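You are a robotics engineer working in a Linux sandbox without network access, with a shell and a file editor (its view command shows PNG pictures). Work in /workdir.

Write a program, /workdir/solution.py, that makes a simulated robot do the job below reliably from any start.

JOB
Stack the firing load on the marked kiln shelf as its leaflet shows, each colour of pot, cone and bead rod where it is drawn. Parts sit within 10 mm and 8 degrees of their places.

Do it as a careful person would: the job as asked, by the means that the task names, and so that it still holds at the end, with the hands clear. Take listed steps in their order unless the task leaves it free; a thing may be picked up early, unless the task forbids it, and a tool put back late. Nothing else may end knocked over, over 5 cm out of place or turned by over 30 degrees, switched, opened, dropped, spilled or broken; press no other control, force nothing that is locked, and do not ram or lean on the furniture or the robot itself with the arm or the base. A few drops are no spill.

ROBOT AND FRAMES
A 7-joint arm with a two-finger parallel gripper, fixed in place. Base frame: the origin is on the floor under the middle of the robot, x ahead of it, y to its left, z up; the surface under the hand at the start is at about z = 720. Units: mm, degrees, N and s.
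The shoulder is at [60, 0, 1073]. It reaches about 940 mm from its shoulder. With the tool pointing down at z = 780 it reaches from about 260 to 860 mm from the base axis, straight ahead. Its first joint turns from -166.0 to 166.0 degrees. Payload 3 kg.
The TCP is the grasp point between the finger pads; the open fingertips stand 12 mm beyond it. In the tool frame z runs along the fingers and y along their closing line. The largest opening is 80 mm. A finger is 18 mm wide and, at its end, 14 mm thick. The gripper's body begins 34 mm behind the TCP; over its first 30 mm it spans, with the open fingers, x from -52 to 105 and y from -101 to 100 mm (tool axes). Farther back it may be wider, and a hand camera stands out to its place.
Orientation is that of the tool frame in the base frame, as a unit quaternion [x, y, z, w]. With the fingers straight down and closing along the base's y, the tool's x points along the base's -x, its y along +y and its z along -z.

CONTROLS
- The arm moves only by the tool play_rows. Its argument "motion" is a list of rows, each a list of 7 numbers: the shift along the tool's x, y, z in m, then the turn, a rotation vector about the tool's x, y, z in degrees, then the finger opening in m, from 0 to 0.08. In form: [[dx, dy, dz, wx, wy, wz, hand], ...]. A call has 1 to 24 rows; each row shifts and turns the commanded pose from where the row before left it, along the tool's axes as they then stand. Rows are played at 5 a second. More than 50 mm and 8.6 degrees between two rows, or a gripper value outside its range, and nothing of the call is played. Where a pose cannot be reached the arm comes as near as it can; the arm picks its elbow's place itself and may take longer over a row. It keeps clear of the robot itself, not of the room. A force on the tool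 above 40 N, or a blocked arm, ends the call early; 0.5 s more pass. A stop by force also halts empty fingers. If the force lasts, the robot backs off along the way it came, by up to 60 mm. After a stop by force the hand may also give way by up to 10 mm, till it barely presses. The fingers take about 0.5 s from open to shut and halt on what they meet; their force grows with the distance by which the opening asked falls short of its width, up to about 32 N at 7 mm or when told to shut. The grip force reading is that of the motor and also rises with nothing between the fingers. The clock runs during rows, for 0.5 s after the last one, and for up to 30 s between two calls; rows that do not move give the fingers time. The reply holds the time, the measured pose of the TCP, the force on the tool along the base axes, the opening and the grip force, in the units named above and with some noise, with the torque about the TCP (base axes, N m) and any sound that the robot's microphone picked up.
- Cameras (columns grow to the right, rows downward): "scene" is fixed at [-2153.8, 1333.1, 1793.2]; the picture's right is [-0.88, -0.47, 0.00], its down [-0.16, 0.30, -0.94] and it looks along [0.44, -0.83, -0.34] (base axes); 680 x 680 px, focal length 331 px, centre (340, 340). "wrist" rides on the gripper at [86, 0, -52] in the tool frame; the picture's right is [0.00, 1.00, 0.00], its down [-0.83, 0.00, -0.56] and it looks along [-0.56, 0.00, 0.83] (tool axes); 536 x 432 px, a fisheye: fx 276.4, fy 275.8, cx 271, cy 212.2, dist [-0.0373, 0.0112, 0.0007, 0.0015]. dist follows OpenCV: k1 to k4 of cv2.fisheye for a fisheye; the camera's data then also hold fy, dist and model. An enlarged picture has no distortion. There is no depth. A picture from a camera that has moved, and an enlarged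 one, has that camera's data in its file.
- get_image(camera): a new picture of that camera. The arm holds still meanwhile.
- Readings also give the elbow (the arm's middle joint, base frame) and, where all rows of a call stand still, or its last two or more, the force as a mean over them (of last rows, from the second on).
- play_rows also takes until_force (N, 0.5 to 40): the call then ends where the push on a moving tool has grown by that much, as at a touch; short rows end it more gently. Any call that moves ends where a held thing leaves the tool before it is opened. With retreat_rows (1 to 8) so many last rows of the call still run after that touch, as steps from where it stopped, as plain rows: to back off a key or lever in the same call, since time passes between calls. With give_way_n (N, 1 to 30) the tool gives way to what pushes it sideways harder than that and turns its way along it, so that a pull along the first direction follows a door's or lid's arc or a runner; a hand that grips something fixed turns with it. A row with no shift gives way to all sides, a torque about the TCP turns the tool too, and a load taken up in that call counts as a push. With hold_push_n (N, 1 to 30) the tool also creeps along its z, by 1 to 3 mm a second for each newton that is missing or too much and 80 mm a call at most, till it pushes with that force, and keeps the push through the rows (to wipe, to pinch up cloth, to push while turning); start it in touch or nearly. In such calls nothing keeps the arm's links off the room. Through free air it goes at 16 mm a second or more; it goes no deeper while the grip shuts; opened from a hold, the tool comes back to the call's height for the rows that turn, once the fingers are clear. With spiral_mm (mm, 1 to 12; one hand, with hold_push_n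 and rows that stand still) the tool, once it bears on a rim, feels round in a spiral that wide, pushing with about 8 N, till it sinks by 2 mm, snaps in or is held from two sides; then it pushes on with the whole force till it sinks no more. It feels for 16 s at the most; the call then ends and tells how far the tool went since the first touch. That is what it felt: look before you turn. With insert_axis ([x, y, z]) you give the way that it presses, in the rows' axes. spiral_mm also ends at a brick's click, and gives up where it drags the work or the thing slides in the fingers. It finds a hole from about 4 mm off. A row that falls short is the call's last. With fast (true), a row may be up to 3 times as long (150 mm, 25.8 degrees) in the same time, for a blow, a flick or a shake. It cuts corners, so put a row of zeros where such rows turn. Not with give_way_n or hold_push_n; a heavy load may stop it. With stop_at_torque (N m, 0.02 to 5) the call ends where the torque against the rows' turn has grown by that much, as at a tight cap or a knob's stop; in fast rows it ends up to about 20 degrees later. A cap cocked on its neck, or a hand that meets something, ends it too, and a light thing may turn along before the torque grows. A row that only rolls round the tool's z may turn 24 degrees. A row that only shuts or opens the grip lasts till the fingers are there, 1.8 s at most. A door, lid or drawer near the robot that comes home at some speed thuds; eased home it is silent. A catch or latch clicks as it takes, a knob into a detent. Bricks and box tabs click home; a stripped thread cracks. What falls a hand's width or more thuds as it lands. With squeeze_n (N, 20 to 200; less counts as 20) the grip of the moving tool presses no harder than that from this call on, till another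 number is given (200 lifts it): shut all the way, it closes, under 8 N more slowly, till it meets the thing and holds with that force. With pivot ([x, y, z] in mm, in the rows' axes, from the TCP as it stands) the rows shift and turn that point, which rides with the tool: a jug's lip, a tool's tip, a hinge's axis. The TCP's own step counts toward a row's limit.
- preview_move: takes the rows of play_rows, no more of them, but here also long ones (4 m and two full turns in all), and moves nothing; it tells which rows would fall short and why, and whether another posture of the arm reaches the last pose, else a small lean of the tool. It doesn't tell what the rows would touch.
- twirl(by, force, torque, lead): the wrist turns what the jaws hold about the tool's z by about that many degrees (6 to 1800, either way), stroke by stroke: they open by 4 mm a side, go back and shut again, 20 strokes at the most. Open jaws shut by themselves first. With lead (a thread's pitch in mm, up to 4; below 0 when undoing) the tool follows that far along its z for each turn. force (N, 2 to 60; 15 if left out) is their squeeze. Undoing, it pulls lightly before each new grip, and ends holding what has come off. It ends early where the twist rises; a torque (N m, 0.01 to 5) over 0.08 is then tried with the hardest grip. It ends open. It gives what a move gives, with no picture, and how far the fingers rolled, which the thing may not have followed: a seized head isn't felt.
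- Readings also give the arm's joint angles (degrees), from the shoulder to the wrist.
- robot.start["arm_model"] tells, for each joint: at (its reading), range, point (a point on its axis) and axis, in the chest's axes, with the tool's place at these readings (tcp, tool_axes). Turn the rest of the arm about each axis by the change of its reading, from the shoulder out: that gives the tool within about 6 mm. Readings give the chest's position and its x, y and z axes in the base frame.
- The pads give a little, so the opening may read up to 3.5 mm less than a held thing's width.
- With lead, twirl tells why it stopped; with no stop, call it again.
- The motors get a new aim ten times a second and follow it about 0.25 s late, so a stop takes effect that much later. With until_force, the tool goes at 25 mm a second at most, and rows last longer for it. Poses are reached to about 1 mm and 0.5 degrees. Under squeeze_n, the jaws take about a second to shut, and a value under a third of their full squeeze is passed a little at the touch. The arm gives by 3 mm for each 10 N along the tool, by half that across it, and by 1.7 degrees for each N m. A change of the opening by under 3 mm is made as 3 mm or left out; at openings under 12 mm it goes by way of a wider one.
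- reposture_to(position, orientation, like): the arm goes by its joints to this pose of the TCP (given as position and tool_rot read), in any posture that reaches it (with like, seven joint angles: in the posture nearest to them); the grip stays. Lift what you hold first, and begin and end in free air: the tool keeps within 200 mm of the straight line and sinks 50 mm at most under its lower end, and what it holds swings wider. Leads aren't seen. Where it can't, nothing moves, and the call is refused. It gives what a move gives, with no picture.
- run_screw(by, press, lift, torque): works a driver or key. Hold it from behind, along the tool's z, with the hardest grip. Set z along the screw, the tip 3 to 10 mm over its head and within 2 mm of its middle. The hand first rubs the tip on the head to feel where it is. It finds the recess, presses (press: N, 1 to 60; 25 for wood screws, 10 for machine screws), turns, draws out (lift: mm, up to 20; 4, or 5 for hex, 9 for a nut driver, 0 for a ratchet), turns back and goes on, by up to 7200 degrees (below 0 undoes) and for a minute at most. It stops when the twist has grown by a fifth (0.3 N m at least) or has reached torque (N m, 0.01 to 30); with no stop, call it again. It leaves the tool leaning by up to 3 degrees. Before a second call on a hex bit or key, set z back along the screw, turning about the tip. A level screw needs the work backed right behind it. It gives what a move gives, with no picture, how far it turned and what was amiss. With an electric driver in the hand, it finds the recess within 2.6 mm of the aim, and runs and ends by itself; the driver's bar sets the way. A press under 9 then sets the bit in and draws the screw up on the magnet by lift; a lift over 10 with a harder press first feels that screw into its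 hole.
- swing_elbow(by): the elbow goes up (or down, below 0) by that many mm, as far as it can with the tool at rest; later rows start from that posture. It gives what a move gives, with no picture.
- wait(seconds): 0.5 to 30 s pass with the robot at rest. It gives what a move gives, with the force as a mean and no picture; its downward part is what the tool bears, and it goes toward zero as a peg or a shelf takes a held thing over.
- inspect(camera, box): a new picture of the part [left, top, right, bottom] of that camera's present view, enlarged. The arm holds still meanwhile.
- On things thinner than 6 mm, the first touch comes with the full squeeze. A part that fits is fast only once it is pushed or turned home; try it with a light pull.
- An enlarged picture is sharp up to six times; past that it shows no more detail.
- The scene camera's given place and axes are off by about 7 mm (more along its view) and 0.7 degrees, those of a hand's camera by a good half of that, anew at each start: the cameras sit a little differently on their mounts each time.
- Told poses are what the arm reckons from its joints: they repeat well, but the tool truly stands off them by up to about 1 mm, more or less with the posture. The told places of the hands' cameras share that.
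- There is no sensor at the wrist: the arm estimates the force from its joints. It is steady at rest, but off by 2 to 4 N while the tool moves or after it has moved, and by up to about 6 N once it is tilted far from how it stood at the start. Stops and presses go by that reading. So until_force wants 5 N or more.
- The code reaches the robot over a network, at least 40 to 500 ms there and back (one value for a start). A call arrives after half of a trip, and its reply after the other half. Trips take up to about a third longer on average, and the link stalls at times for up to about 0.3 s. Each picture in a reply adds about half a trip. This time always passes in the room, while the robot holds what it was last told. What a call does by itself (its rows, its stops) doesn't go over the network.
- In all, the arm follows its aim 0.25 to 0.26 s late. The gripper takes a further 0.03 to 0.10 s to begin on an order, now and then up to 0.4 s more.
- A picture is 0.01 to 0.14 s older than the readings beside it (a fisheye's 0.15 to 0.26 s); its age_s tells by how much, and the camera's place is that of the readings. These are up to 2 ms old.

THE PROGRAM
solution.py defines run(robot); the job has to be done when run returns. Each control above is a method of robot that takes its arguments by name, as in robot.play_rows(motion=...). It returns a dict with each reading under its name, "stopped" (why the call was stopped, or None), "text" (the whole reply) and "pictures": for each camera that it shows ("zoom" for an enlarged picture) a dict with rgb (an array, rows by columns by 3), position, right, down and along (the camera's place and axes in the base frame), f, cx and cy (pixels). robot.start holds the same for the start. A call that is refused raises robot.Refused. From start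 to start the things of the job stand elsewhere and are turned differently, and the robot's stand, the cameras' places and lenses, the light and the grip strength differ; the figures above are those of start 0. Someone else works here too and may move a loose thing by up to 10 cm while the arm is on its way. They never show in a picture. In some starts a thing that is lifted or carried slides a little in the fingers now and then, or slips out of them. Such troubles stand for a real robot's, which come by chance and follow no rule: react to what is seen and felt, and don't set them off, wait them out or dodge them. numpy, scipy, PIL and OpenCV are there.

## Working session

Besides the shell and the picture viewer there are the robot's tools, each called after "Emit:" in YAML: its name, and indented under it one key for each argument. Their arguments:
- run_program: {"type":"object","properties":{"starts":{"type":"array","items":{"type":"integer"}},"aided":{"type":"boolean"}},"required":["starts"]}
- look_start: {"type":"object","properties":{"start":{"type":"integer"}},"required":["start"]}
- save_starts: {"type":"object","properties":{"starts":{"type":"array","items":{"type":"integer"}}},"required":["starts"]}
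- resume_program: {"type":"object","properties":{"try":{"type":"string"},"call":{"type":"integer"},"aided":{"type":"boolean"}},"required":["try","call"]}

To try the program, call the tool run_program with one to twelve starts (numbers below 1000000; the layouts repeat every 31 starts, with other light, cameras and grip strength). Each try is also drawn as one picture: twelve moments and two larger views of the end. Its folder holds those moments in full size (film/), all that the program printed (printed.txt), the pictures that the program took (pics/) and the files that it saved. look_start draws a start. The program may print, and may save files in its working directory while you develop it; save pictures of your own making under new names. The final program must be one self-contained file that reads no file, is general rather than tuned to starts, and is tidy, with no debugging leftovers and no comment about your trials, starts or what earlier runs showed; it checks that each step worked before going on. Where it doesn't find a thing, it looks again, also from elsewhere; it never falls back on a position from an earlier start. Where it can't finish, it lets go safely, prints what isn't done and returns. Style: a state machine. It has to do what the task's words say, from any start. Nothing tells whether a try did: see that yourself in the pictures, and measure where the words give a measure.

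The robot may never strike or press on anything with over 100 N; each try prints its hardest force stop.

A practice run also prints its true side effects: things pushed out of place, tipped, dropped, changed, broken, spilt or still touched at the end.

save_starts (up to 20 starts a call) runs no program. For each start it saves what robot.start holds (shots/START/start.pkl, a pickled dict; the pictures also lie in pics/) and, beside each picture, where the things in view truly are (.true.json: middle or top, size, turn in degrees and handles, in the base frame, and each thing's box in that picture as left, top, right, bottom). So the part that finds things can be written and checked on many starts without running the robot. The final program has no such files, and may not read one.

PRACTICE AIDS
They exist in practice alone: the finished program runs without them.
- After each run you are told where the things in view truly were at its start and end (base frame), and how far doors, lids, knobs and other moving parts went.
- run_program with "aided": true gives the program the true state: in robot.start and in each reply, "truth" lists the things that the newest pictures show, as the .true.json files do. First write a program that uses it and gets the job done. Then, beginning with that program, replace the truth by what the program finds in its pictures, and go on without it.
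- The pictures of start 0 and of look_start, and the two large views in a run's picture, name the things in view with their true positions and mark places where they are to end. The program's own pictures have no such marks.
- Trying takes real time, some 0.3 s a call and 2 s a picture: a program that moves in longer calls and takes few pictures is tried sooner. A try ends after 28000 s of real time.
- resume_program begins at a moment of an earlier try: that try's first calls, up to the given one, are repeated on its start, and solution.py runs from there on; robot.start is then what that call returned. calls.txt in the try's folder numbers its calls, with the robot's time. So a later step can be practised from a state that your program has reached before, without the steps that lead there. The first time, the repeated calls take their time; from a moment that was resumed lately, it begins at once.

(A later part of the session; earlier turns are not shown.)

Emit:
run_program:
  starts: [3,13,31,32,35,36,37,39,41,42,43,45]
  aided: true

```text
start 3: the program ran to its end; ended at 802 s after 547 calls; force stops 0; side effects: none; picture: runs/016_start3/film.png
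truly, at the start (base frame, mm): kiln stilt middle [525.0, -60.0, 737.0], turned -129.0 degrees; little pink pot middle [812.0, 107.0, 749.0], turned 26.0 degrees; kiln stilt middle [714.0, 21.0, 737.0], turned -45.0 degrees; little blue pot middle [834.0, 21.0, 749.0], turned -45.0 degrees; kiln stilt middle [785.0, -85.0, 737.0], turned 147.0 degrees; little green pot middle [663.0, 103.0, 749.0], turned -169.0 degrees; tall kiln post middle [187.0, 439.0, 755.0], turned 19.0 degrees; tall kiln post middle [227.0, 522.0, 732.0], turned -131.0 degrees; tall kiln post middle [380.0, 141.0, 765.0], turned -92.0 degrees; plain kiln shelf middle [378.0, 400.0, 774.0], turned -45.0 degrees; cone holder middle [420.0, 81.0, 738.0], turned -133.0 degrees; red witness cone middle [338.0, 246.0, 759.0], turned -45.0 degrees; yellow witness cone middle [341.0, 193.0, 759.0], turned -45.0 degrees; grey witness cone middle [295.0, 203.0, 759.0], turned -45.0 degrees; bead rack middle [569.0, 7.0, 751.0], turned 131.0 degrees; orange bead rod middle [693.0, -92.0, 750.0], turned -45.0 degrees
truly, at the end (base frame, mm): kiln stilt middle [609.0, 192.0, 746.0], turned -135.0 degrees; little pink pot middle [521.0, 180.0, 773.0], turned 33.0 degrees; kiln stilt middle [532.0, 268.0, 746.0], turned -45.0 degrees; little blue pot middle [532.0, 268.0, 773.0], turned -18.0 degrees; kiln stilt middle [522.0, 181.0, 746.0], turned 135.0 degrees; little green pot middle [608.0, 192.0, 773.0], turned -168.0 degrees; tall kiln post middle [550.0, 112.0, 774.0], turned -45.0 degrees; tall kiln post middle [223.0, 307.0, 742.0], turned -165.0 degrees; tall kiln post middle [597.0, 256.0, 774.0], turned -135.0 degrees; plain kiln shelf middle [378.0, 400.0, 774.0], turned -45.0 degrees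; cone holder middle [420.0, 81.0, 738.0], turned -133.0 degrees; red witness cone middle [338.0, 246.0, 759.0], turned -45.0 degrees; yellow witness cone middle [341.0, 193.0, 759.0], turned -45.0 degrees; grey witness cone middle [295.0, 203.0, 759.0], turned -45.0 degrees; bead rack middle [569.0, 7.0, 751.0], turned 131.0 degrees; orange bead rod middle [693.0, -92.0, 750.0], turned -45.0 degrees
[214] DROP pink pot 0.0 [259.2 113.6  31.1]
[216] carry: the pink pot has slipped out of the fingers
[338] pick: there is no clear way to the part
[364] pick: there is no clear way to the part
[390] pick: there is no clear way to the part
[416] pick: there is no clear way to the part
[442] pick: there is no clear way to the part
[468] pick: there is no clear way to the part
[494] pick: there is no clear way to the part
[547] Not done: tan post (left), white shelf (on the posts), tan rack (back), clay holder (front), red cone (left), yellow cone (middle), grey cone (right), orange rod (front), purple rod (back).
[547] calls 547 pics 127 real 792 clock 801.5

start 13: the program ran to its end; ended at 1433 s after 805 calls; force stops 0; side effects: none; picture: runs/016_start13/film.png
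truly, at the start (base frame, mm): kiln stilt middle [619.0, 115.0, 737.0], turned -79.0 degrees; little pink pot middle [819.0, 153.0, 749.0], turned -90.0 degrees; kiln stilt middle [714.0, 92.0, 737.0], turned -45.0 degrees; little blue pot middle [836.0, -11.0, 747.0], turned 116.0 degrees; kiln stilt middle [752.0, 13.0, 737.0], turned 54.0 degrees; little green pot middle [728.0, 247.0, 749.0], turned -141.0 degrees; tall kiln post middle [153.0, 435.0, 765.0], turned 138.0 degrees; tall kiln post middle [196.0, 567.0, 732.0], turned -135.0 degrees; tall kiln post middle [416.0, 341.0, 765.0], turned 47.0 degrees; plain kiln shelf middle [378.0, 470.0, 774.0], turned -45.0 degrees; cone holder middle [412.0, 134.0, 738.0], turned -51.0 degrees; red witness cone middle [338.0, 317.0, 759.0], turned -45.0 degrees; yellow witness cone middle [341.0, 264.0, 759.0], turned -45.0 degrees; grey witness cone middle [295.0, 274.0, 759.0], turned -45.0 degrees; bead rack middle [569.0, 67.0, 751.0], turned -45.0 degrees; orange bead rod middle [693.0, -21.0, 750.0], turned -45.0 degrees
truly, at the end (base frame, mm): little pink pot middle [519.0, 253.0, 773.0], turned -75.0 degrees; kiln stilt middle [607.0, 263.0, 746.0], turned -44.0 degrees; kiln stilt middle [519.0, 252.0, 746.0], turned 135.0 degrees; little green pot middle [607.0, 264.0, 773.0], turned -130.0 degrees; tall kiln post middle [546.0, 183.0, 774.0], turned 46.0 degrees; tall kiln post middle [450.0, 280.0, 774.0], turned 135.0 degrees; plain kiln shelf middle [551.0, 276.0, 813.0], turned -44.0 degrees; cone holder middle [471.0, 200.0, 738.0], turned -47.0 degrees; red witness cone middle [338.0, 317.0, 759.0], turned -45.0 degrees; yellow witness cone middle [341.0, 264.0, 759.0], turned -45.0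 degrees; grey witness cone middle [295.0, 274.0, 759.0], turned -45.0 degrees; bead rack middle [571.0, 305.0, 839.0], turned 135.0 degrees; orange bead rod middle [693.0, -21.0, 750.0], turned -45.0 degrees; purple bead rod middle [658.0, -56.0, 750.0], turned -45.0 degrees
[66] DROP clay stilt 0.6 [34.6 -8.9 77.1]
[68] carry: the clay stilt has slipped out of the fingers
[128] pick: the clay stilt has moved
[372] DROP tan post 0.0 [-486.1  -39.2   33.1]
[374] carry: the tan post has slipped out of the fingers
[516] pick: the arm stopped: stopped in row 1: the held thing left the tool; the commanded pose is now the measured one
[555] DROP tan rack 1.0 [  0.3  35.1 119.3]
[557] carry: the tan rack has slipped out of the fingers
[596] DROP clay holder 0.6 [   2.2 -109.3  123.7]
[598] carry: the clay holder has slipped out of the fingers
[626] plan: there is no way to take the clay holder
[652] plan: there is no way to take the clay holder
[678] plan: there is no way to take the clay holder
[704] plan: there is no way to take the clay holder
[730] plan: there is no way to take the clay holder
[756] plan: there is no way to take the clay holder
[782] plan: there is no way to take the clay holder
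[805] Not done: clay holder (front), red cone (left), yellow cone (middle), grey cone (right), orange rod (front), purple rod (back).
[805] calls 805 pics 186 real 1384 clock 1433.3

start 31: the program ran to its end; ended at 1236 s after 839 calls; force stops 0; side effects: none; picture: runs/016_start31/film.png
truly, at the start (base frame, mm): kiln stilt middle [378.0, -269.0, 737.0], turned -107.0 degrees; little pink pot middle [753.0, -469.0, 739.0], turned 3.0 degrees; kiln stilt middle [533.0, -399.0, 737.0], turned 14.0 degrees; little blue pot middle [629.0, -425.0, 749.0], turned 49.0 degrees; kiln stilt middle [614.0, -546.0, 735.0], turned -78.0 degrees; little green pot middle [672.0, -289.0, 749.0], turned -16.0 degrees; tall kiln post middle [473.0, 314.0, 755.0], turned -19.0 degrees; tall kiln post middle [565.0, 317.0, 732.0], turned -13.0 degrees; tall kiln post middle [401.0, -45.0, 765.0], turned 116.0 degrees; plain kiln shelf middle [600.0, 115.0, 774.0], turned -90.0 degrees; cone holder middle [420.0, -160.0, 738.0], turned -90.0 degrees; red witness cone middle [463.0, 35.0, 759.0], turned -90.0 degrees; yellow witness cone middle [428.0, -5.0, 759.0], turned -90.0 degrees; grey witness cone middle [403.0, 35.0, 759.0], turned -90.0 degrees; bead rack middle [494.0, -307.0, 751.0], turned -16.0 degrees; orange bead rod middle [475.0, -455.0, 750.0], turned -90.0 degrees
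truly, at the end (base frame, mm): tall kiln post middle [516.0, -72.0, 774.0], turned -90.0 degrees; plain kiln shelf middle [586.0, -142.0, 813.0], turned -90.0 degrees; cone holder middle [535.0, -140.0, 826.0], turned -90.0 degrees; red witness cone middle [534.0, -108.0, 851.0], turned -90.0 degrees; yellow witness cone middle [533.0, -139.0, 851.0], turned -90.0 degrees; grey witness cone middle [533.0, -171.0, 851.0], turned -91.0 degrees; bead rack middle [620.0, -140.0, 839.0], turned -90.0 degrees; orange bead rod middle [604.0, -140.0, 854.0], turned 90.0 degrees; purple bead rod middle [636.0, -139.0, 854.0], turned 90.0 degrees; marked kiln shelf middle [585.0, -140.0, 734.0], turned -90.0 degrees; kiln board middle [540.0, -140.0, 745.0], turned -90.0 degrees; firing load leaflet middle [854.0, -121.0, 853.0], turned -99.0 degrees
[70] DROP clay holder 0.3 [ 113.4 -127.5   71.8]
[72] carry: the clay holder has slipped out of the fingers
[166] pick: the arm stopped: stopped in row 6: the force on the tool changed by as much as was asked; the commanded pose now lies on the row's line, as far along as the tool got
[205] DROP clay stilt 1.0 [54.  30.4 40.1]
[207] carry: the clay stilt has slipped out of the fingers
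[566] DROP tan rack 0.3 [111.6 -58.3  97.4]
[568] carry: the tan rack has slipped out of the fingers
[839] The load is stacked as the leaflet shows.
[839] calls 839 pics 169 real 1257 clock 1235.8

start 32: the program ran to its end; ended at 805 s after 520 calls; force stops 0; side effects: none; picture: runs/016_start32/film.png
truly, at the start (base frame, mm): kiln stilt middle [565.0, 218.0, 737.0], turned -32.0 degrees; little pink pot middle [704.0, 223.0, 749.0], turned -45.0 degrees; kiln stilt middle [642.0, 202.0, 737.0], turned 46.0 degrees; little blue pot middle [785.0, 78.0, 747.0], turned 148.0 degrees; kiln stilt middle [747.0, 165.0, 737.0], turned -164.0 degrees; little green pot middle [643.0, 283.0, 749.0], turned -45.0 degrees; tall kiln post middle [62.0, 498.0, 765.0], turned -158.0 degrees; tall kiln post middle [148.0, 523.0, 765.0], turned -49.0 degrees; tall kiln post middle [213.0, 439.0, 765.0], turned -86.0 degrees; plain kiln shelf middle [308.0, 541.0, 774.0], turned -45.0 degrees; cone holder middle [334.0, 257.0, 738.0], turned -93.0 degrees; red witness cone middle [267.0, 387.0, 759.0], turned -45.0 degrees; yellow witness cone middle [271.0, 334.0, 759.0], turned -45.0 degrees; grey witness cone middle [225.0, 345.0, 759.0], turned -45.0 degrees; bead rack middle [455.0, 154.0, 751.0], turned -76.0 degrees; orange bead rod middle [622.0, 49.0, 750.0], turned -45.0 degrees
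truly, at the end (base frame, mm): kiln stilt middle [463.0, 409.0, 746.0], turned 45.0 degrees; little pink pot middle [450.0, 322.0, 773.0], turned -13.0 degrees; kiln stilt middle [538.0, 332.0, 746.0], turned 45.0 degrees; little blue pot middle [460.0, 412.0, 773.0], turned -91.0 degrees; kiln stilt middle [451.0, 321.0, 746.0], turned -45.0 degrees; little green pot middle [538.0, 334.0, 773.0], turned -37.0 degrees; tall kiln post middle [62.0, 498.0, 765.0], turned -158.0 degrees; tall kiln post middle [148.0, 523.0, 765.0], turned -49.0 degrees; tall kiln post middle [527.0, 396.0, 774.0], turned -137.0 degrees; plain kiln shelf middle [308.0, 541.0, 774.0], turned -45.0 degrees; cone holder middle [556.0, 152.0, 738.0], turned -15.0 degrees; red witness cone middle [267.0, 387.0, 759.0], turned -45.0 degrees; yellow witness cone middle [271.0, 334.0, 759.0], turned -45.0 degrees; grey witness cone middle [225.0, 345.0, 759.0], turned -45.0 degrees; bead rack middle [456.0, 154.0, 751.0], turned -78.0 degrees; orange bead rod middle [622.0, 49.0, 750.0], turned -45.0 degrees
[66] DROP clay holder 0.3 [  61.7 -124.8   71.8]
[68] carry: the clay holder has slipped out of the fingers
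[96] locate: the clay holder is not where it was last seen
[122] locate: the clay holder is not where it was last seen
[367] DROP tan post 1.0 [-1.3 68.8 40.7]
[369] carry: the tan post has slipped out of the fingers
[520] Not done: clay stilt (left), tan post (right), tan post (left), white shelf (on the posts), tan rack (back), clay holder (front), red cone (left), yellow cone (middle), grey cone (right), orange rod (front), purple rod (back).
[520] calls 520 pics 128 real 845 clock 805.0

start 35: the program ran to its end; ended at 1209 s after 727 calls; force stops 0; side effects: none; picture: runs/016_start35/film.png
truly, at the start (base frame, mm): kiln stilt middle [617.0, 221.0, 737.0], turned 43.0 degrees; little pink pot middle [740.0, 240.0, 749.0], turned -78.0 degrees; kiln stilt middle [602.0, 149.0, 737.0], turned 23.0 degrees; little blue pot middle [798.0, 108.0, 749.0], turned -143.0 degrees; kiln stilt middle [725.0, 71.0, 737.0], turned 163.0 degrees; little green pot middle [644.0, 302.0, 749.0], turned -89.0 degrees; tall kiln post middle [54.0, 543.0, 755.0], turned -35.0 degrees; tall kiln post middle [192.0, 475.0, 765.0], turned 73.0 degrees; tall kiln post middle [185.0, 393.0, 765.0], turned 23.0 degrees; plain kiln shelf middle [307.0, 541.0, 774.0], turned -45.0 degrees; cone holder middle [281.0, 232.0, 735.0], turned 127.0 degrees; red witness cone middle [267.0, 387.0, 759.0], turned -45.0 degrees; yellow witness cone middle [270.0, 334.0, 759.0], turned -45.0 degrees; grey witness cone middle [225.0, 345.0, 759.0], turned -45.0 degrees; bead rack middle [472.0, 102.0, 751.0], turned -105.0 degrees; orange bead rod middle [622.0, 50.0, 750.0], turned -45.0 degrees
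truly, at the end (base frame, mm): kiln stilt middle [461.0, 410.0, 746.0], turned 45.0 degrees; kiln stilt middle [538.0, 333.0, 746.0], turned 45.0 degrees; little blue pot middle [461.0, 410.0, 773.0], turned -103.0 degrees; little green pot middle [538.0, 333.0, 773.0], turned -83.0 degrees; tall kiln post middle [381.0, 350.0, 774.0], turned -45.0 degrees; tall kiln post middle [478.0, 253.0, 774.0], turned -45.0 degrees; plain kiln shelf middle [475.0, 351.0, 813.0], turned -46.0 degrees; cone holder middle [442.0, 316.0, 826.0], turned 135.0 degrees; red witness cone middle [416.0, 337.0, 851.0], turned -56.0 degrees; yellow witness cone middle [429.0, 336.0, 836.0], turned -159.0 degrees; grey witness cone middle [225.0, 345.0, 759.0], turned -45.0 degrees; bead rack middle [502.0, 375.0, 839.0], turned -45.0 degrees; orange bead rod middle [622.0, 50.0, 750.0], turned -45.0 degrees; purple bead rod middle [587.0, 14.0, 750.0], turned -45.0 degrees
[67] DROP clay stilt 1.0 [-55.4  29.   39.5]
[69] carry: the clay stilt has slipped out of the fingers
[317] DROP tan post 0.0 [-435.2 -164.4   19.9]
[319] carry: the tan post has slipped out of the fingers
[458] DROP clay holder 0.0 [ -56.4 -193.    28.7]
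[460] carry: the clay holder has slipped out of the fingers
[566] DROP yellow cone 1.0 [ -0.1 -49.6 122.2]
[568] carry: the yellow cone has slipped out of the fingers
[668] locate: the yellow cone is not where it was last seen
[727] Not done: yellow cone (middle), grey cone (right), orange rod (front), purple rod (back).
[727] calls 727 pics 166 real 1122 clock 1209.3

start 36: the program ran to its end; ended at 1124 s after 770 calls; force stops 0; side effects: none; picture: runs/016_start36/film.png
truly, at the start (base frame, mm): kiln stilt middle [570.0, -58.0, 733.0], turned -67.0 degrees; little pink pot middle [876.0, 175.0, 739.0], turned -107.0 degrees; kiln stilt middle [702.0, 142.0, 737.0], turned 138.0 degrees; little blue pot middle [765.0, 14.0, 749.0], turned 167.0 degrees; kiln stilt middle [847.0, 78.0, 736.0], turned 141.0 degrees; little green pot middle [641.0, 252.0, 749.0], turned 102.0 degrees; tall kiln post middle [168.0, 409.0, 765.0], turned -134.0 degrees; tall kiln post middle [134.0, 535.0, 755.0], turned 42.0 degrees; tall kiln post middle [174.0, 335.0, 755.0], turned -45.0 degrees; plain kiln shelf middle [343.0, 506.0, 774.0], turned -45.0 degrees; cone holder middle [321.0, 200.0, 736.0], turned -29.0 degrees; red witness cone middle [302.0, 352.0, 759.0], turned -45.0 degrees; yellow witness cone middle [306.0, 299.0, 759.0], turned -45.0 degrees; grey witness cone middle [260.0, 309.0, 759.0], turned -45.0 degrees; bead rack middle [552.0, 111.0, 751.0], turned 139.0 degrees; orange bead rod middle [658.0, 14.0, 750.0], turned -45.0 degrees
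truly, at the end (base frame, mm): kiln stilt middle [484.0, 287.0, 746.0], turned -45.0 degrees; little pink pot middle [484.0, 287.0, 773.0], turned -119.0 degrees; little green pot middle [573.0, 300.0, 773.0], turned 105.0 degrees; tall kiln post middle [512.0, 219.0, 774.0], turned 136.0 degrees; tall kiln post middle [416.0, 316.0, 774.0], turned -45.0 degrees; plain kiln shelf middle [511.0, 317.0, 813.0], turned -45.0 degrees; cone holder middle [479.0, 281.0, 826.0], turned -45.0 degrees; red witness cone middle [455.0, 302.0, 851.0], turned -45.0 degrees; yellow witness cone middle [477.0, 279.0, 851.0], turned -46.0 degrees; grey witness cone middle [499.0, 257.0, 851.0], turned -46.0 degrees; bead rack middle [539.0, 340.0, 839.0], turned 135.0 degrees; orange bead rod middle [527.0, 329.0, 854.0], turned -45.0 degrees; purple bead rod middle [550.0, 352.0, 854.0], turned 135.0 degrees; marked kiln shelf middle [513.0, 315.0, 734.0], turned -45.0 degrees; kiln board middle [481.0, 283.0, 745.0], turned -45.0 degrees; firing load leaflet middle [668.0, 491.0, 853.0], turned -45.0 degrees
[127] DROP clay stilt 0.3 [ 212.4 -167.1   71.9]
[129] carry: the clay stilt has slipped out of the fingers
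[284] DROP tan post 0.0 [-253.8 -224.7   20.7]
[286] carry: the tan post has slipped out of the fingers
[456] DROP tan rack 0.0 [ 172.7 -116.    31.4]
[458] carry: the tan rack has slipped out of the fingers
[526] DROP clay holder 1.0 [ -0.3 -49.7 119.6]
[528] carry: the clay holder has slipped out of the fingers
[674] DROP orange rod 0.0 [ 316.3 -109.7   44.8]
[676] carry: the orange rod has slipped out of the fingers
[770] The load is stacked as the leaflet shows.
[770] calls 770 pics 158 real 1085 clock 1124.0

start 37: the program ran to its end; ended at 1146 s after 767 calls; force stops 0; side effects: none; picture: runs/016_start37/film.png
truly, at the start (base frame, mm): kiln stilt middle [538.0, -101.0, 733.0], turned -29.0 degrees; little pink pot middle [805.0, 8.0, 739.0], turned -74.0 degrees; kiln stilt middle [619.0, 92.0, 737.0], turned 137.0 degrees; little blue pot middle [697.0, 65.0, 749.0], turned -143.0 degrees; kiln stilt middle [668.0, -4.0, 737.0], turned -139.0 degrees; little green pot middle [639.0, 229.0, 749.0], turned 59.0 degrees; tall kiln post middle [156.0, 340.0, 765.0], turned -92.0 degrees; tall kiln post middle [98.0, 407.0, 765.0], turned 102.0 degrees; tall kiln post middle [212.0, 354.0, 765.0], turned -40.0 degrees; plain kiln shelf middle [308.0, 470.0, 774.0], turned -45.0 degrees; cone holder middle [406.0, 42.0, 736.0], turned 147.0 degrees; red witness cone middle [267.0, 317.0, 759.0], turned -45.0 degrees; yellow witness cone middle [271.0, 263.0, 759.0], turned -45.0 degrees; grey witness cone middle [225.0, 274.0, 759.0], turned -45.0 degrees; bead rack middle [335.0, 181.0, 751.0], turned -118.0 degrees; orange bead rod middle [622.0, -21.0, 750.0], turned -45.0 degrees
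truly, at the end (base frame, mm): kiln stilt middle [451.0, 251.0, 746.0], turned 46.0 degrees; little pink pot middle [451.0, 251.0, 773.0], turned -41.0 degrees; kiln stilt middle [539.0, 262.0, 746.0], turned -134.0 degrees; little green pot middle [538.0, 263.0, 773.0], turned 71.0 degrees; tall kiln post middle [478.0, 183.0, 774.0], turned -134.0 degrees; tall kiln post middle [382.0, 279.0, 774.0], turned 45.0 degrees; plain kiln shelf middle [476.0, 280.0, 813.0], turned -44.0 degrees; cone holder middle [444.0, 242.0, 826.0], turned -45.0 degrees; red witness cone middle [279.0, 298.0, 742.0], turned 43.0 degrees; yellow witness cone middle [271.0, 263.0, 759.0], turned -45.0 degrees; grey witness cone middle [225.0, 274.0, 759.0], turned -45.0 degrees; bead rack middle [503.0, 305.0, 839.0], turned -45.0 degrees; orange bead rod middle [622.0, -21.0, 750.0], turned -45.0 degrees; purple bead rod middle [587.0, -57.0, 750.0], turned -45.0 degrees
[94] DROP clay stilt 0.0 [334.6 -67.2  30.5]
[96] carry: the clay stilt has slipped out of the fingers
[253] DROP pink pot 0.3 [296.3  14.5  70.9]
[255] carry: the pink pot has slipped out of the fingers
[384] DROP tan post 0.0 [-359.1 -178.7   30.4]
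[386] carry: the tan post has slipped out of the fingers
[555] DROP red cone 0.0 [-175.8 -120.4   31.7]
[557] carry: the red cone has slipped out of the fingers
[585] locate: the red cone is not where it was last seen
[611] locate: the red cone is not where it was last seen
[637] locate: the red cone is not where it was last seen
[663] locate: the red cone is not where it was last seen
[692] pick: the red cone has moved
[718] locate: the red cone is not where it was last seen
[744] locate: the red cone is not where it was last seen
[767] Not done: red cone (left), yellow cone (middle), grey cone (right), orange rod (front), purple rod (back).
[767] calls 767 pics 174 real 1095 clock 1146.0

start 39: the program ran to its end; ended at 746 s after 404 calls; force stops 0; side effects: none; picture: runs/016_start39/film.png
truly, at the start (base frame, mm): kiln stilt middle [519.0, 185.0, 737.0], turned 72.0 degrees; little pink pot middle [704.0, 223.0, 749.0], turned -45.0 degrees; kiln stilt middle [636.0, 129.0, 737.0], turned 10.0 degrees; little blue pot middle [744.0, 144.0, 749.0], turned -31.0 degrees; kiln stilt middle [755.0, 46.0, 734.0], turned -95.0 degrees; little green pot middle [573.0, 234.0, 749.0], turned 30.0 degrees; tall kiln post middle [123.0, 468.0, 765.0], turned 24.0 degrees; tall kiln post middle [68.0, 495.0, 765.0], turned -59.0 degrees; tall kiln post middle [163.0, 383.0, 765.0], turned -25.0 degrees; plain kiln shelf middle [308.0, 541.0, 774.0], turned -45.0 degrees; cone holder middle [311.0, 222.0, 738.0], turned -19.0 degrees; red witness cone middle [267.0, 387.0, 759.0], turned -45.0 degrees; yellow witness cone middle [271.0, 334.0, 759.0], turned -45.0 degrees; grey witness cone middle [225.0, 345.0, 759.0], turned -45.0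 degrees; bead rack middle [445.0, 97.0, 751.0], turned -61.0 degrees; orange bead rod middle [622.0, 49.0, 750.0], turned -45.0 degrees
truly, at the end (base frame, mm): kiln stilt middle [460.0, 410.0, 746.0], turned -44.0 degrees; little pink pot middle [704.0, 223.0, 749.0], turned -45.0 degrees; kiln stilt middle [537.0, 334.0, 746.0], turned 45.0 degrees; little blue pot middle [615.0, 275.0, 753.0], turned 48.0 degrees; kiln stilt middle [449.0, 322.0, 746.0], turned -137.0 degrees; little green pot middle [573.0, 234.0, 749.0], turned 30.0 degrees; tall kiln post middle [123.0, 468.0, 765.0], turned 24.0 degrees; tall kiln post middle [68.0, 495.0, 765.0], turned -59.0 degrees; tall kiln post middle [163.0, 383.0, 765.0], turned -25.0 degrees; plain kiln shelf middle [308.0, 541.0, 774.0], turned -45.0 degrees; cone holder middle [311.0, 222.0, 738.0], turned -19.0 degrees; red witness cone middle [267.0, 387.0, 759.0], turned -45.0 degrees; yellow witness cone middle [271.0, 334.0, 759.0], turned -45.0 degrees; grey witness cone middle [225.0, 345.0, 759.0], turned -45.0 degrees; bead rack middle [445.0, 97.0, 751.0], turned -61.0 degrees; orange bead rod middle [622.0, 49.0, 750.0], turned -45.0 degrees
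[94] DROP clay stilt 0.0 [267.8 -43.3  31.5]
[96] carry: the clay stilt has slipped out of the fingers
[195] DROP blue pot 0.6 [102.1  35.7  85.4]
[197] carry: the blue pot has slipped out of the fingers
[225] locate: the blue pot is not where it was last seen
[251] locate: the blue pot is not where it was last seen
[277] locate: the blue pot is not where it was last seen
[303] locate: the blue pot is not where it was last seen
[329] locate: the blue pot is not where it was last seen
[355] locate: the blue pot is not where it was last seen
[381] locate: the blue pot is not where it was last seen
[404] Not done: blue pot (left), green pot (right), pink pot (front), tan post (back), tan post (right), tan post (left), white shelf (on the posts), tan rack (back), clay holder (front), red cone (left), yellow cone (middle), grey cone (right), orange rod (front), purple rod (back).
[404] calls 404 pics 106 real 726 clock 745.6

start 41: the program ran to its end; ended at 1202 s after 741 calls; force stops 0; side effects: none; picture: runs/016_start41/film.png
truly, at the start (base frame, mm): kiln stilt middle [606.0, 298.0, 737.0], turned 142.0 degrees; little pink pot middle [833.0, 229.0, 739.0], turned -100.0 degrees; kiln stilt middle [597.0, 150.0, 737.0], turned -110.0 degrees; little blue pot middle [808.0, 89.0, 744.0], turned -28.0 degrees; kiln stilt middle [720.0, 74.0, 737.0], turned 69.0 degrees; little green pot middle [654.0, 196.0, 749.0], turned -83.0 degrees; tall kiln post middle [90.0, 485.0, 765.0], turned 113.0 degrees; tall kiln post middle [133.0, 448.0, 765.0], turned 59.0 degrees; tall kiln post middle [295.0, 296.0, 765.0], turned 74.0 degrees; plain kiln shelf middle [307.0, 541.0, 774.0], turned -45.0 degrees; cone holder middle [352.0,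 238.0, 738.0], turned 100.0 degrees; red witness cone middle [267.0, 387.0, 759.0], turned -45.0 degrees; yellow witness cone middle [270.0, 334.0, 759.0], turned -45.0 degrees; grey witness cone middle [225.0, 345.0, 759.0], turned -45.0 degrees; bead rack middle [448.0, 132.0, 751.0], turned -163.0 degrees; orange bead rod middle [622.0, 50.0, 750.0], turned -45.0 degrees
truly, at the end (base frame, mm): kiln stilt middle [461.0, 409.0, 746.0], turned 135.0 degrees; little blue pot middle [462.0, 409.0, 773.0], turned 82.0 degrees; tall kiln post middle [381.0, 351.0, 774.0], turned 134.0 degrees; plain kiln shelf middle [477.0, 350.0, 813.0], turned -44.0 degrees; cone holder middle [443.0, 315.0, 826.0], turned 135.0 degrees; red witness cone middle [419.0, 337.0, 851.0], turned -46.0 degrees; yellow witness cone middle [440.0, 314.0, 851.0], turned -46.0 degrees; grey witness cone middle [464.0, 292.0, 851.0], turned -45.0 degrees; bead rack middle [501.0, 374.0, 839.0], turned -45.0 degrees; orange bead rod middle [491.0, 362.0, 854.0], turned 135.0 degrees; purple bead rod middle [513.0, 385.0, 854.0], turned -45.0 degrees; marked kiln shelf middle [477.0, 350.0, 734.0], turned -45.0 degrees; kiln board middle [445.0, 318.0, 745.0], turned -45.0 degrees; firing load leaflet middle [654.0, 573.0, 853.0], turned -38.0 degrees
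[65] DROP clay holder 0.0 [  -8.3 -167.9   30.7]
[67] carry: the clay holder has slipped out of the fingers
[223] DROP blue pot 0.0 [411.8  50.3  28.1]
[225] carry: the blue pot has slipped out of the fingers
[646] DROP orange rod 0.3 [221.1 -70.6 116.4]
[648] carry: the orange rod has slipped out of the fingers
[741] The load is stacked as the leaflet shows.
[741] calls 741 pics 148 real 1169 clock 1202.3

start 42: the program ran to its end; ended at 1407 s after 835 calls; force stops 0; side effects: none; picture: runs/016_start42/film.png
truly, at the start (base frame, mm): kiln stilt middle [547.0, 186.0, 737.0], turned 172.0 degrees; little pink pot middle [804.0, 258.0, 739.0], turned 175.0 degrees; kiln stilt middle [639.0, 198.0, 737.0], turned -157.0 degrees; little blue pot middle [809.0, 86.0, 744.0], turned -88.0 degrees; kiln stilt middle [707.0, 139.0, 737.0], turned 121.0 degrees; little green pot middle [629.0, 309.0, 749.0], turned 23.0 degrees; tall kiln post middle [140.0, 416.0, 765.0], turned -115.0 degrees; tall kiln post middle [81.0, 543.0, 755.0], turned 21.0 degrees; tall kiln post middle [292.0, 296.0, 765.0], turned 57.0 degrees; plain kiln shelf middle [308.0, 541.0, 774.0], turned -45.0 degrees; cone holder middle [378.0, 200.0, 738.0], turned 15.0 degrees; red witness cone middle [267.0, 387.0, 759.0], turned -45.0 degrees; yellow witness cone middle [271.0, 334.0, 759.0], turned -45.0 degrees; grey witness cone middle [225.0, 345.0, 759.0], turned -45.0 degrees; bead rack middle [473.0, 87.0, 751.0], turned 21.0 degrees; orange bead rod middle [622.0, 49.0, 750.0], turned -45.0 degrees
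truly, at the end (base frame, mm): kiln stilt middle [460.0, 411.0, 746.0], turned -135.0 degrees; kiln stilt middle [537.0, 334.0, 746.0], turned -135.0 degrees; little blue pot middle [460.0, 410.0, 773.0], turned 27.0 degrees; little green pot middle [537.0, 334.0, 773.0], turned 25.0 degrees; tall kiln post middle [475.0, 252.0, 774.0], turned 135.0 degrees; tall kiln post middle [380.0, 350.0, 774.0], turned 45.0 degrees; plain kiln shelf middle [478.0, 352.0, 813.0], turned -43.0 degrees; cone holder middle [441.0, 315.0, 826.0], turned 135.0 degrees; red witness cone middle [418.0, 336.0, 851.0], turned -45.0 degrees; yellow witness cone middle [439.0, 315.0, 851.0], turned -45.0 degrees; grey witness cone middle [462.0, 291.0, 851.0], turned -45.0 degrees; bead rack middle [501.0, 376.0, 839.0], turned 135.0 degrees; orange bead rod middle [490.0, 364.0, 854.0], turned -45.0 degrees; purple bead rod middle [539.0, 242.0, 783.0], turned -46.0 degrees
[123] DROP clay stilt 1.0 [  0.3 -40.   40.3]
[125] carry: the clay stilt has slipped out of the fingers
[163] DROP blue pot 0.0 [416.4  46.1  27.4]
[165] carry: the blue pot has slipped out of the fingers
[325] DROP tan post 1.0 [ 68.3 -68.8  40.4]
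[327] carry: the tan post has slipped out of the fingers
[439] DROP tan rack 1.0 [  0.   35.3 119.2]
[441] carry: the tan rack has slipped out of the fingers
[480] DROP clay holder 0.3 [  25.1 -138.4   98.1]
[482] carry: the clay holder has slipped out of the fingers
[682] DROP purple rod 0.6 [125.8 -35.8 148. ]
[684] carry: the purple rod has slipped out of the fingers
[835] Not done: tan post (left), purple rod (back).
[835] calls 835 pics 189 real 1295 clock 1406.6

start 43: the program ran to its end; ended at 1055 s after 746 calls; force stops 0; side effects: none; picture: runs/016_start43/film.png
truly, at the start (base frame, mm): kiln stilt middle [648.0, -355.0, 737.0], turned -108.0 degrees; little pink pot middle [747.0, -361.0, 749.0], turned 87.0 degrees; kiln stilt middle [418.0, -417.0, 735.0], turned 96.0 degrees; little blue pot middle [704.0, -463.0, 749.0], turned -114.0 degrees; kiln stilt middle [630.0, -462.0, 737.0], turned -150.0 degrees; little green pot middle [414.0, -338.0, 746.0], turned 114.0 degrees; tall kiln post middle [560.0, 332.0, 755.0], turned -164.0 degrees; tall kiln post middle [528.0, 191.0, 765.0], turned -63.0 degrees; tall kiln post middle [542.0, 41.0, 765.0], turned 40.0 degrees; plain kiln shelf middle [650.0, 165.0, 774.0], turned -90.0 degrees; cone holder middle [414.0, -91.0, 734.0], turned -88.0 degrees; red witness cone middle [513.0, 85.0, 759.0], turned -90.0 degrees; yellow witness cone middle [478.0, 45.0, 759.0], turned -90.0 degrees; grey witness cone middle [453.0, 85.0, 759.0], turned -90.0 degrees; bead rack middle [500.0, -255.0, 751.0], turned -90.0 degrees; orange bead rod middle [525.0, -405.0, 750.0], turned -90.0 degrees
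truly, at the end (base frame, mm): little blue pot middle [666.0, -36.0, 773.0], turned -44.0 degrees; tall kiln post middle [567.0, -22.0, 774.0], turned 90.0 degrees; tall kiln post middle [567.0, -158.0, 774.0], turned -90.0 degrees; plain kiln shelf middle [635.0, -91.0, 813.0], turned -89.0 degrees; cone holder middle [585.0, -91.0, 826.0], turned 90.0 degrees; red witness cone middle [583.0, -60.0, 851.0], turned -90.0 degrees; yellow witness cone middle [582.0, -90.0, 851.0], turned -90.0 degrees; grey witness cone middle [583.0, -123.0, 851.0], turned -91.0 degrees; bead rack middle [670.0, -90.0, 839.0], turned -90.0 degrees; orange bead rod middle [654.0, -89.0, 854.0], turned -90.0 degrees; purple bead rod middle [686.0, -90.0, 854.0], turned -90.0 degrees; marked kiln shelf middle [635.0, -90.0, 734.0], turned -90.0 degrees; kiln board middle [590.0, -90.0, 745.0], turned -90.0 degrees; firing load leaflet middle [882.0, -8.0, 853.0], turned -86.0 degrees
[313] DROP tan post 0.6 [-208.9  -70.9   72.5]
[315] carry: the tan post has slipped out of the fingers
[413] locate: the tan rack is not where it was last seen
[542] DROP yellow cone 0.3 [ -93.5 -124.2   99.5]
[544] carry: the yellow cone has slipped out of the fingers
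[650] DROP orange rod 0.0 [ 315.7 -111.5   44.4]
[652] carry: the orange rod has slipped out of the fingers
[746] The load is stacked as the leaflet shows.
[746] calls 746 pics 153 real 1028 clock 1055.1

start 45: the program ran to its end; ended at 1235 s after 712 calls; force stops 0; side effects: none; picture: runs/016_start45/film.png
truly, at the start (base frame, mm): kiln stilt middle [531.0, 213.0, 737.0], turned -103.0 degrees; little pink pot middle [783.0, 200.0, 739.0], turned -22.0 degrees; kiln stilt middle [607.0, 148.0, 737.0], turned 50.0 degrees; little blue pot middle [776.0, 53.0, 744.0], turned 85.0 degrees; kiln stilt middle [668.0, 67.0, 737.0], turned -45.0 degrees; little green pot middle [612.0, 283.0, 749.0], turned -67.0 degrees; tall kiln post middle [76.0, 563.0, 755.0], turned -171.0 degrees; tall kiln post middle [177.0, 591.0, 765.0], turned -84.0 degrees; tall kiln post middle [142.0, 377.0, 765.0], turned 149.0 degrees; plain kiln shelf middle [272.0, 506.0, 774.0], turned -45.0 degrees; cone holder middle [380.0, 134.0, 738.0], turned -32.0 degrees; red witness cone middle [232.0, 352.0, 759.0], turned -45.0 degrees; yellow witness cone middle [235.0, 299.0, 759.0], turned -45.0 degrees; grey witness cone middle [189.0, 309.0, 759.0], turned -45.0 degrees; bead rack middle [443.0, 38.0, 751.0], turned 40.0 degrees; orange bead rod middle [587.0, 14.0, 750.0], turned -45.0 degrees
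truly, at the end (base frame, mm): kiln stilt middle [424.0, 373.0, 746.0], turned -135.0 degrees; little blue pot middle [424.0, 375.0, 773.0], turned 132.0 degrees; tall kiln post middle [345.0, 315.0, 774.0], turned -135.0 degrees; plain kiln shelf middle [442.0, 315.0, 813.0], turned -44.0 degrees; cone holder middle [406.0, 281.0, 826.0], turned 135.0 degrees; red witness cone middle [382.0, 302.0, 851.0], turned -45.0 degrees; yellow witness cone middle [403.0, 279.0, 851.0], turned -44.0 degrees; grey witness cone middle [426.0, 257.0, 851.0], turned -45.0 degrees; bead rack middle [467.0, 339.0, 839.0], turned 134.0 degrees; orange bead rod middle [455.0, 329.0, 854.0], turned -46.0 degrees; purple bead rod middle [477.0, 351.0, 854.0], turned 134.0 degrees; marked kiln shelf middle [442.0, 315.0, 734.0], turned -45.0 degrees; kiln board middle [410.0, 283.0, 745.0], turned -45.0 degrees; firing load leaflet middle [618.0, 513.0, 853.0], turned -41.0 degrees
[153] DROP clay stilt 1.0 [ -0.6 -40.1  40.2]
[155] carry: the clay stilt has slipped out of the fingers
[315] DROP tan post 0.6 [-112.2  -38.    76.2]
[317] carry: the tan post has slipped out of the fingers
[549] DROP yellow cone 0.3 [ -93.6 -124.2   98.3]
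[551] carry: the yellow cone has slipped out of the fingers
[712] The load is stacked as the leaflet shows.
[712] calls 712 pics 142 real 1161 clock 1235.0
```

```bash
cd /workdir
sed -n '/^\[31[0-9].*locate/,/^\[36[0-9].*recover/p' runs/016_start3/log.txt | cut -c1-220 | head -40;  sed -n '/^\[50[0-9].*locate/,/^\[55[0-9].*recover/p' runs/016_start13/log.txt | cut -c1-220 | head -24; grep "down dz" runs/016_start13/log.txt | cut -c1-90
```

```text
[501 823s] locate tan rack (back)
     #507 rack 2s2v m0.72 [ 165.  -135.8   -8.6] t0.4 y-0.1 err [-1.2 -0.3  0.5] true 0 -45.0
     #507 rack 1s2v m0.72 [ 165.  -135.8   -8.7] t0.4 y-0.1 err [-1.2 -0.3  0.5] true 0 -45.0
     cost 1.8 tilts 0 0 roll -82 -59 open 72 66 park False
[507 834s] pick 
     #510 rack 1s1v m0.72 [ 165.5 -135.5   -8.2] t0.4 y0.0 err [-0.6 -0.4  0.9] true 0 -45.0
     stop 516 stopped in row 1: the held thing left the tool; the commanded pose is now the measured one z 762.0 F [1.0, -2.9, -1.8]
pick: the arm stopped: stopped in row 1: the held thing left the tool; the commanded pose is now the measured one
[516 849s] recover 
[519 853s] survey 
     found 17 rack[165,-135,12]t0 holder[6,-199,-1]t0 cone[-174,-122,22]t3 cone[-135,-155,21]t1 cone[-174,-181,20]t2 rod[315,-111,11]t2 rod[315,-161,12]t1
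[538 880s] locate tan rack (back)
     #544 rack 2s2v m0.77 [ 165.  -135.1   -8.2] t0.5 y0.7 err [-1.6 -0.8  0.9] true 0 -44.0
     #544 rack 1s2v m0.77 [ 165.  -135.1   -8.2] t0.5 y0.7 err [-1.6 -0.8  0.9] true 0 -44.0
     cost 2.3 tilts 1 0 roll 97 -59 open 72 66 park False
[544 897s] pick 
     #547 rack 1s1v m0.71 [ 164.8 -134.2   -8.5] t0.3 y0.8 err [-1.3  0.1  0.7] true 0 -44.0
     held 55.3
DROP tan rack 1.0 [  0.3  35.1 119.3]
carry: the tan rack has slipped out of the fingers
[557 926s] recover 
     down dz -0.5 slid [0. 0. 0. 0. 0. 0.] o 38.4
     down dz -0.0 slid [0. 0. 0. 0. 0. 0.] o 38.4
     down dz 0.9 slid [0. 0. 0. 0. 0. 0.] o 38.4
     down dz 0.3 slid [0. 0. 0. 0. 0. 0.] o 44.0
     down dz 0.8 slid [0. 0. 0. 0. 0. 0.] o 45.2
     down dz 1.1 slid [0. 0. 0. 0. 0. 0.] o 44.7
     down dz -0.3 slid [0. 0. 0. 0. 0. 0.] o 25.1
     down dz 0.5 slid [0. 0. 0. 0. 0. 0.] o 25.1
     down dz 0.5 slid [0. 0. 0. 0. 0. 0.] o 25.1
     down dz -1.1 slid [0. 0. 0. 0. 0. 0.] o 25.1
```

```bash
cd /workdir; grep -n "post" runs/016_start3/log.txt | sed -n '/\[3[0-9][0-9]/,$p' | cut -c1-150 | head -8; grep -A3 -B6 "no clear way" runs/016_start3/log.txt | cut -c1-150| head -22; sed -n '/^\[49[0-9].*recover/,$p' runs/016_start3/log.txt | cut -c1-200 | head -30
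```

```text
77:     found 17 shelf[-255,15,36]t0 rack[157,-129,12]t0 holder[0,-181,0]t1 pot[261,114,12]t1 post[-418,-92,17]t1 post[-449,-5,-7]t89 post[-70,-167,27
90:[268 372s] locate tan post (back)
91:     #276 post 2s2v m0.90 [ -70.8 -167.    -9. ] t0.1 y43.4 err [ 0.4 -1.2 -0.8] true 0 -92.0
92:     #276 post 3s2v m0.90 [ -70.8 -167.    -9. ] t0.1 y43.4 err [ 0.4 -1.2 -0.8] true 0 -92.0
95:     #279 post 1s1v m0.95 [ -71.  -166.9   -8.8] t0.2 y43.4 err [ 0.3 -0.9 -0.7] true 0 -92.0
98:     #291 post 1s1v m0.90 [ 1.9 67.1 41.2] t0.5 y-0.4 err [ 0.2 -0.3 -0.6] true 1 -136.0
101:     #301 post 1s1v m0.92 [ 1.8 68.1  0.1] t0.1 y0.2 err [ 0.8 -0.8 -0.8] true 0 -135.0
102:[301 413s] locate tan post (right)
     #332 post 1s1v m0.93 [ 70.  -67.    0.4] t0.1 y0.1 err [ 0.8 -0.7 -0.5] true 0 -45.0
[332 455s] locate tan post (left)
     #338 post 1s2v m0.93 [-482.8   -7.3   -7. ] t90.2 y94.1 err [ 0.8 -1.2 -1. ] true 90 -131.0
     #338 post 3s2v m0.93 [-482.8   -7.3   -7. ] t90.1 y94.1 err [ 0.8 -1.2 -0.9] true 90 -131.0
     cost 40.5 tilts 45 45 roll -19 -19 open 41 35 park True
[338 464s] pick 
pick: there is no clear way to the part
[338 464s] recover 
[340 468s] survey 
     found 17 shelf[-255,15,36]t0 rack[158,-129,12]t0 holder[1,-181,-1]t1 post[-448,-5,-7]t93 cone[-174,-121,21]t5 cone[-134,-155,22]t1 cone[-174,-180
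[358 489s] locate tan post (left)
     #364 post 1s2v m0.91 [-482.9   -7.3   -7.3] t89.8 y94.1 err [ 0.7 -1.1 -1. ] true 90 -131.0
     #364 post 3s2v m0.91 [-482.9   -7.3   -7.3] t89.8 y94.1 err [ 0.7 -1.1 -1. ] true 90 -131.0
     cost 81.3 tilts 40 50 roll -19 -19 open 41 35 park True
[364 505s] pick 
pick: there is no clear way to the part
[364 505s] recover 
[366 510s] survey 
     found 17 shelf[-255,15,36]t0 rack[158,-129,12]t0 holder[1,-181,0]t0 post[-448,-6,-7]t92 cone[-175,-119,22]t1 cone[-134,-156,20]t1 cone[-175,-180,
[384 530s] locate tan post (left)
     #390 post 1s2v m0.94 [-482.8   -7.4   -7. ] t89.9 y94.1 err [ 0.7 -1.3 -0.8] true 90 -131.0
     #390 post 3s2v m0.94 [-482.8   -7.4   -7. ] t89.9 y94.1 err [ 0.7 -1.3 -0.8] true 90 -131.0
[494 720s] recover 
[496 724s] survey 
     found 17 shelf[-255,15,36]t0 rack[158,-129,12]t1 holder[0,-181,0]t1 post[-449,-6,-7]t91 cone[-174,-120,22]t1 cone[-134,-155,22]t0 cone[-174,-180,22]t2 rod[316,-111,11]t2 rod[316,-161,11]t1
[514 748s] locate tan post (left)
     #520 post 1s2v m0.94 [-482.9   -7.3   -6.8] t89.8 y94.1 err [ 0.7 -1.2 -0.5] true 90 -131.0
     #520 post 3s2v m0.94 [-482.9   -7.3   -6.8] t89.8 y94.1 err [ 0.7 -1.1 -0.5] true 90 -131.0
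     cost 0.1 tilts 0 0 roll -20 4 open 41 35 park True
[520 764s] pick 
     #523 post 1s1v m0.95 [-482.8   -7.6   -6.4] t90.1 y94.1 err [ 0.5 -1.4 -0.2] true 90 -131.0
     held 25.2
[532 784s] set_down 
     #534 post 1s1v m0.90 [-330.3 -142.2   44.6] t90.6 y60.1 err [ 0.2 -1.3  0.4] true 90 -165.0
     stop 538 stopped in row 6 z 746.0 F [-0.5, -0.4, -0.5]
     down dz 0.3 slid [0. 0. 0. 0. 0. 0.] o 25.2
     #544 post 1s1v m0.94 [-330.  -142.9    3.9] t90.1 y60.1 err [-0.  -1.   0.1] true 90 -165.0
[544 797s] finish 
Not done: tan post (left), white shelf (on the posts), tan rack (back), clay holder (front), red cone (left), yellow cone (middle), grey cone (right), orange rod (front), purple rod (back).
calls 547 pics 127 real 792 clock 801.5
```

```bash
cd /workdir; sed -n '/^DROP clay holder/,/^\[15[0-9].*pick/p' runs/016_start32/log.txt | cut -c1-150 | grep -v "recover\|survey" | head -20;  sed -n '/^DROP tan post/,$p' runs/016_start32/log.txt | cut -c1-150 | grep -v "recover\|survey" | head -32
```

```text
DROP clay holder 0.3 [  61.7 -124.8   71.8]
carry: the clay holder has slipped out of the fingers
     found 17 shelf[-254,15,37]t0 rack[130,-157,12]t1 holder[60,-94,14]t5 pot[410,25,9]t27 pot[166,70,12]t1 pot[251,70,13]t1 post[-355,-111,27]t2 post
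[90 126s] locate PARK holder
     #96 holder 5s2v m0.48 [ 59.4 -96.2  13. ] t13.6 y136.8 err [ 3.8 -2.3 -6.6] true 23 -93.0
     #96 holder 1s2v m0.50 [ 59.3 -97.   14.5] t14.7 y136.2 err [ 3.1 -2.7 -5.2] true 23 -93.0
locate: the clay holder is not where it was last seen
     found 17 shelf[-254,15,37]t0 rack[130,-158,12]t1 holder[58,-96,15]t8 pot[411,25,8]t30 pot[165,70,11]t2 pot[251,69,12]t1 post[-398,-189,27]t0 post
[116 176s] locate PARK holder
     #122 holder 5s2v m0.38 [ 58.4 -97.4   5.2] t5.3 y133.1 err [  2.1  -3.7 -14.3] true 23 -93.0
     #122 holder 1s2v m0.39 [ 58.8 -97.1   5. ] t5.3 y133.9 err [  2.8  -3.8 -14.4] true 23 -93.0
locate: the clay holder is not where it was last seen
     found 17 shelf[-254,15,37]t0 rack[124,-154,13]t0 holder[57,-98,21]t13 pot[410,25,9]t30 pot[165,70,12]t2 pot[250,70,12]t1 post[-398,-190,26]t1 pos
[142 223s] locate PARK holder
     #148 holder 5s2v m0.52 [ 58.9 -98.2  15.2] t16.2 y133.9 err [ 2.  -3.  -4.6] true 23 -93.0
     #148 holder 1s2v m0.93 [ 57.3 -97.8  19. ] t22.4 y131.7 err [ 0.9 -0.8 -1. ] true 23 -93.0
     cost 5.2 tilts 7 15 roll -10 -103 open 50 44 park True
[148 246s] pick 
     #151 holder 1s1v m0.96 [ 57.2 -97.9  19.5] t22.4 y131.7 err [ 0.9 -0.8 -0.6] true 23 -93.0
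     held 33.5
DROP tan post 1.0 [-1.3 68.8 40.7]
carry: the tan post has slipped out of the fingers
     found 16 shelf[-254,15,37]t0 rack[124,-154,13]t0 holder[197,-84,-1]t0 post[-355,-111,27]t2 post[-399,-190,28]t4 cone[-174,-122,21]t3 cone[-135,-1
     found 16 shelf[-254,15,37]t0 rack[124,-154,13]t0 holder[196,-84,-1]t2 post[-398,-190,26]t0 post[-355,-110,27]t1 cone[-175,-120,22]t0 cone[-134,-1
     found 16 shelf[-254,15,37]t0 rack[124,-154,13]t0 holder[197,-85,-1]t2 post[-398,-190,27]t0 post[-355,-111,26]t0 cone[-175,-120,21]t2 cone[-135,-1
     found 16 shelf[-254,15,37]t0 rack[124,-154,13]t0 holder[197,-84,-1]t0 post[-355,-111,27]t1 post[-399,-190,28]t4 cone[-178,-121,21]t5 cone[-134,-1
     found 16 shelf[-254,15,37]t0 rack[124,-154,13]t0 holder[196,-84,-1]t2 post[-398,-190,27]t0 post[-355,-110,27]t1 cone[-175,-121,23]t1 cone[-135,-1
     found 16 shelf[-254,15,37]t0 rack[124,-154,13]t0 holder[197,-85,-1]t2 post[-398,-189,27]t0 post[-355,-111,26]t1 cone[-175,-121,21]t3 cone[-135,-1
     found 16 shelf[-254,15,37]t0 rack[124,-154,13]t0 holder[197,-84,-1]t0 post[-355,-111,27]t0 post[-399,-190,28]t4 cone[-173,-122,22]t3 cone[-134,-1
     found 16 shelf[-254,15,37]t0 rack[124,-154,13]t0 holder[196,-84,-1]t2 post[-398,-190,27]t0 post[-355,-110,27]t0 cone[-175,-120,23]t3 cone[-135,-1
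[517 792s] finish 
Not done: clay stilt (left), tan post (right), tan post (left), white shelf (on the posts), tan rack (back), clay holder (front), red cone (left), yel
calls 520 pics 128 real 845 clock 805.0
```

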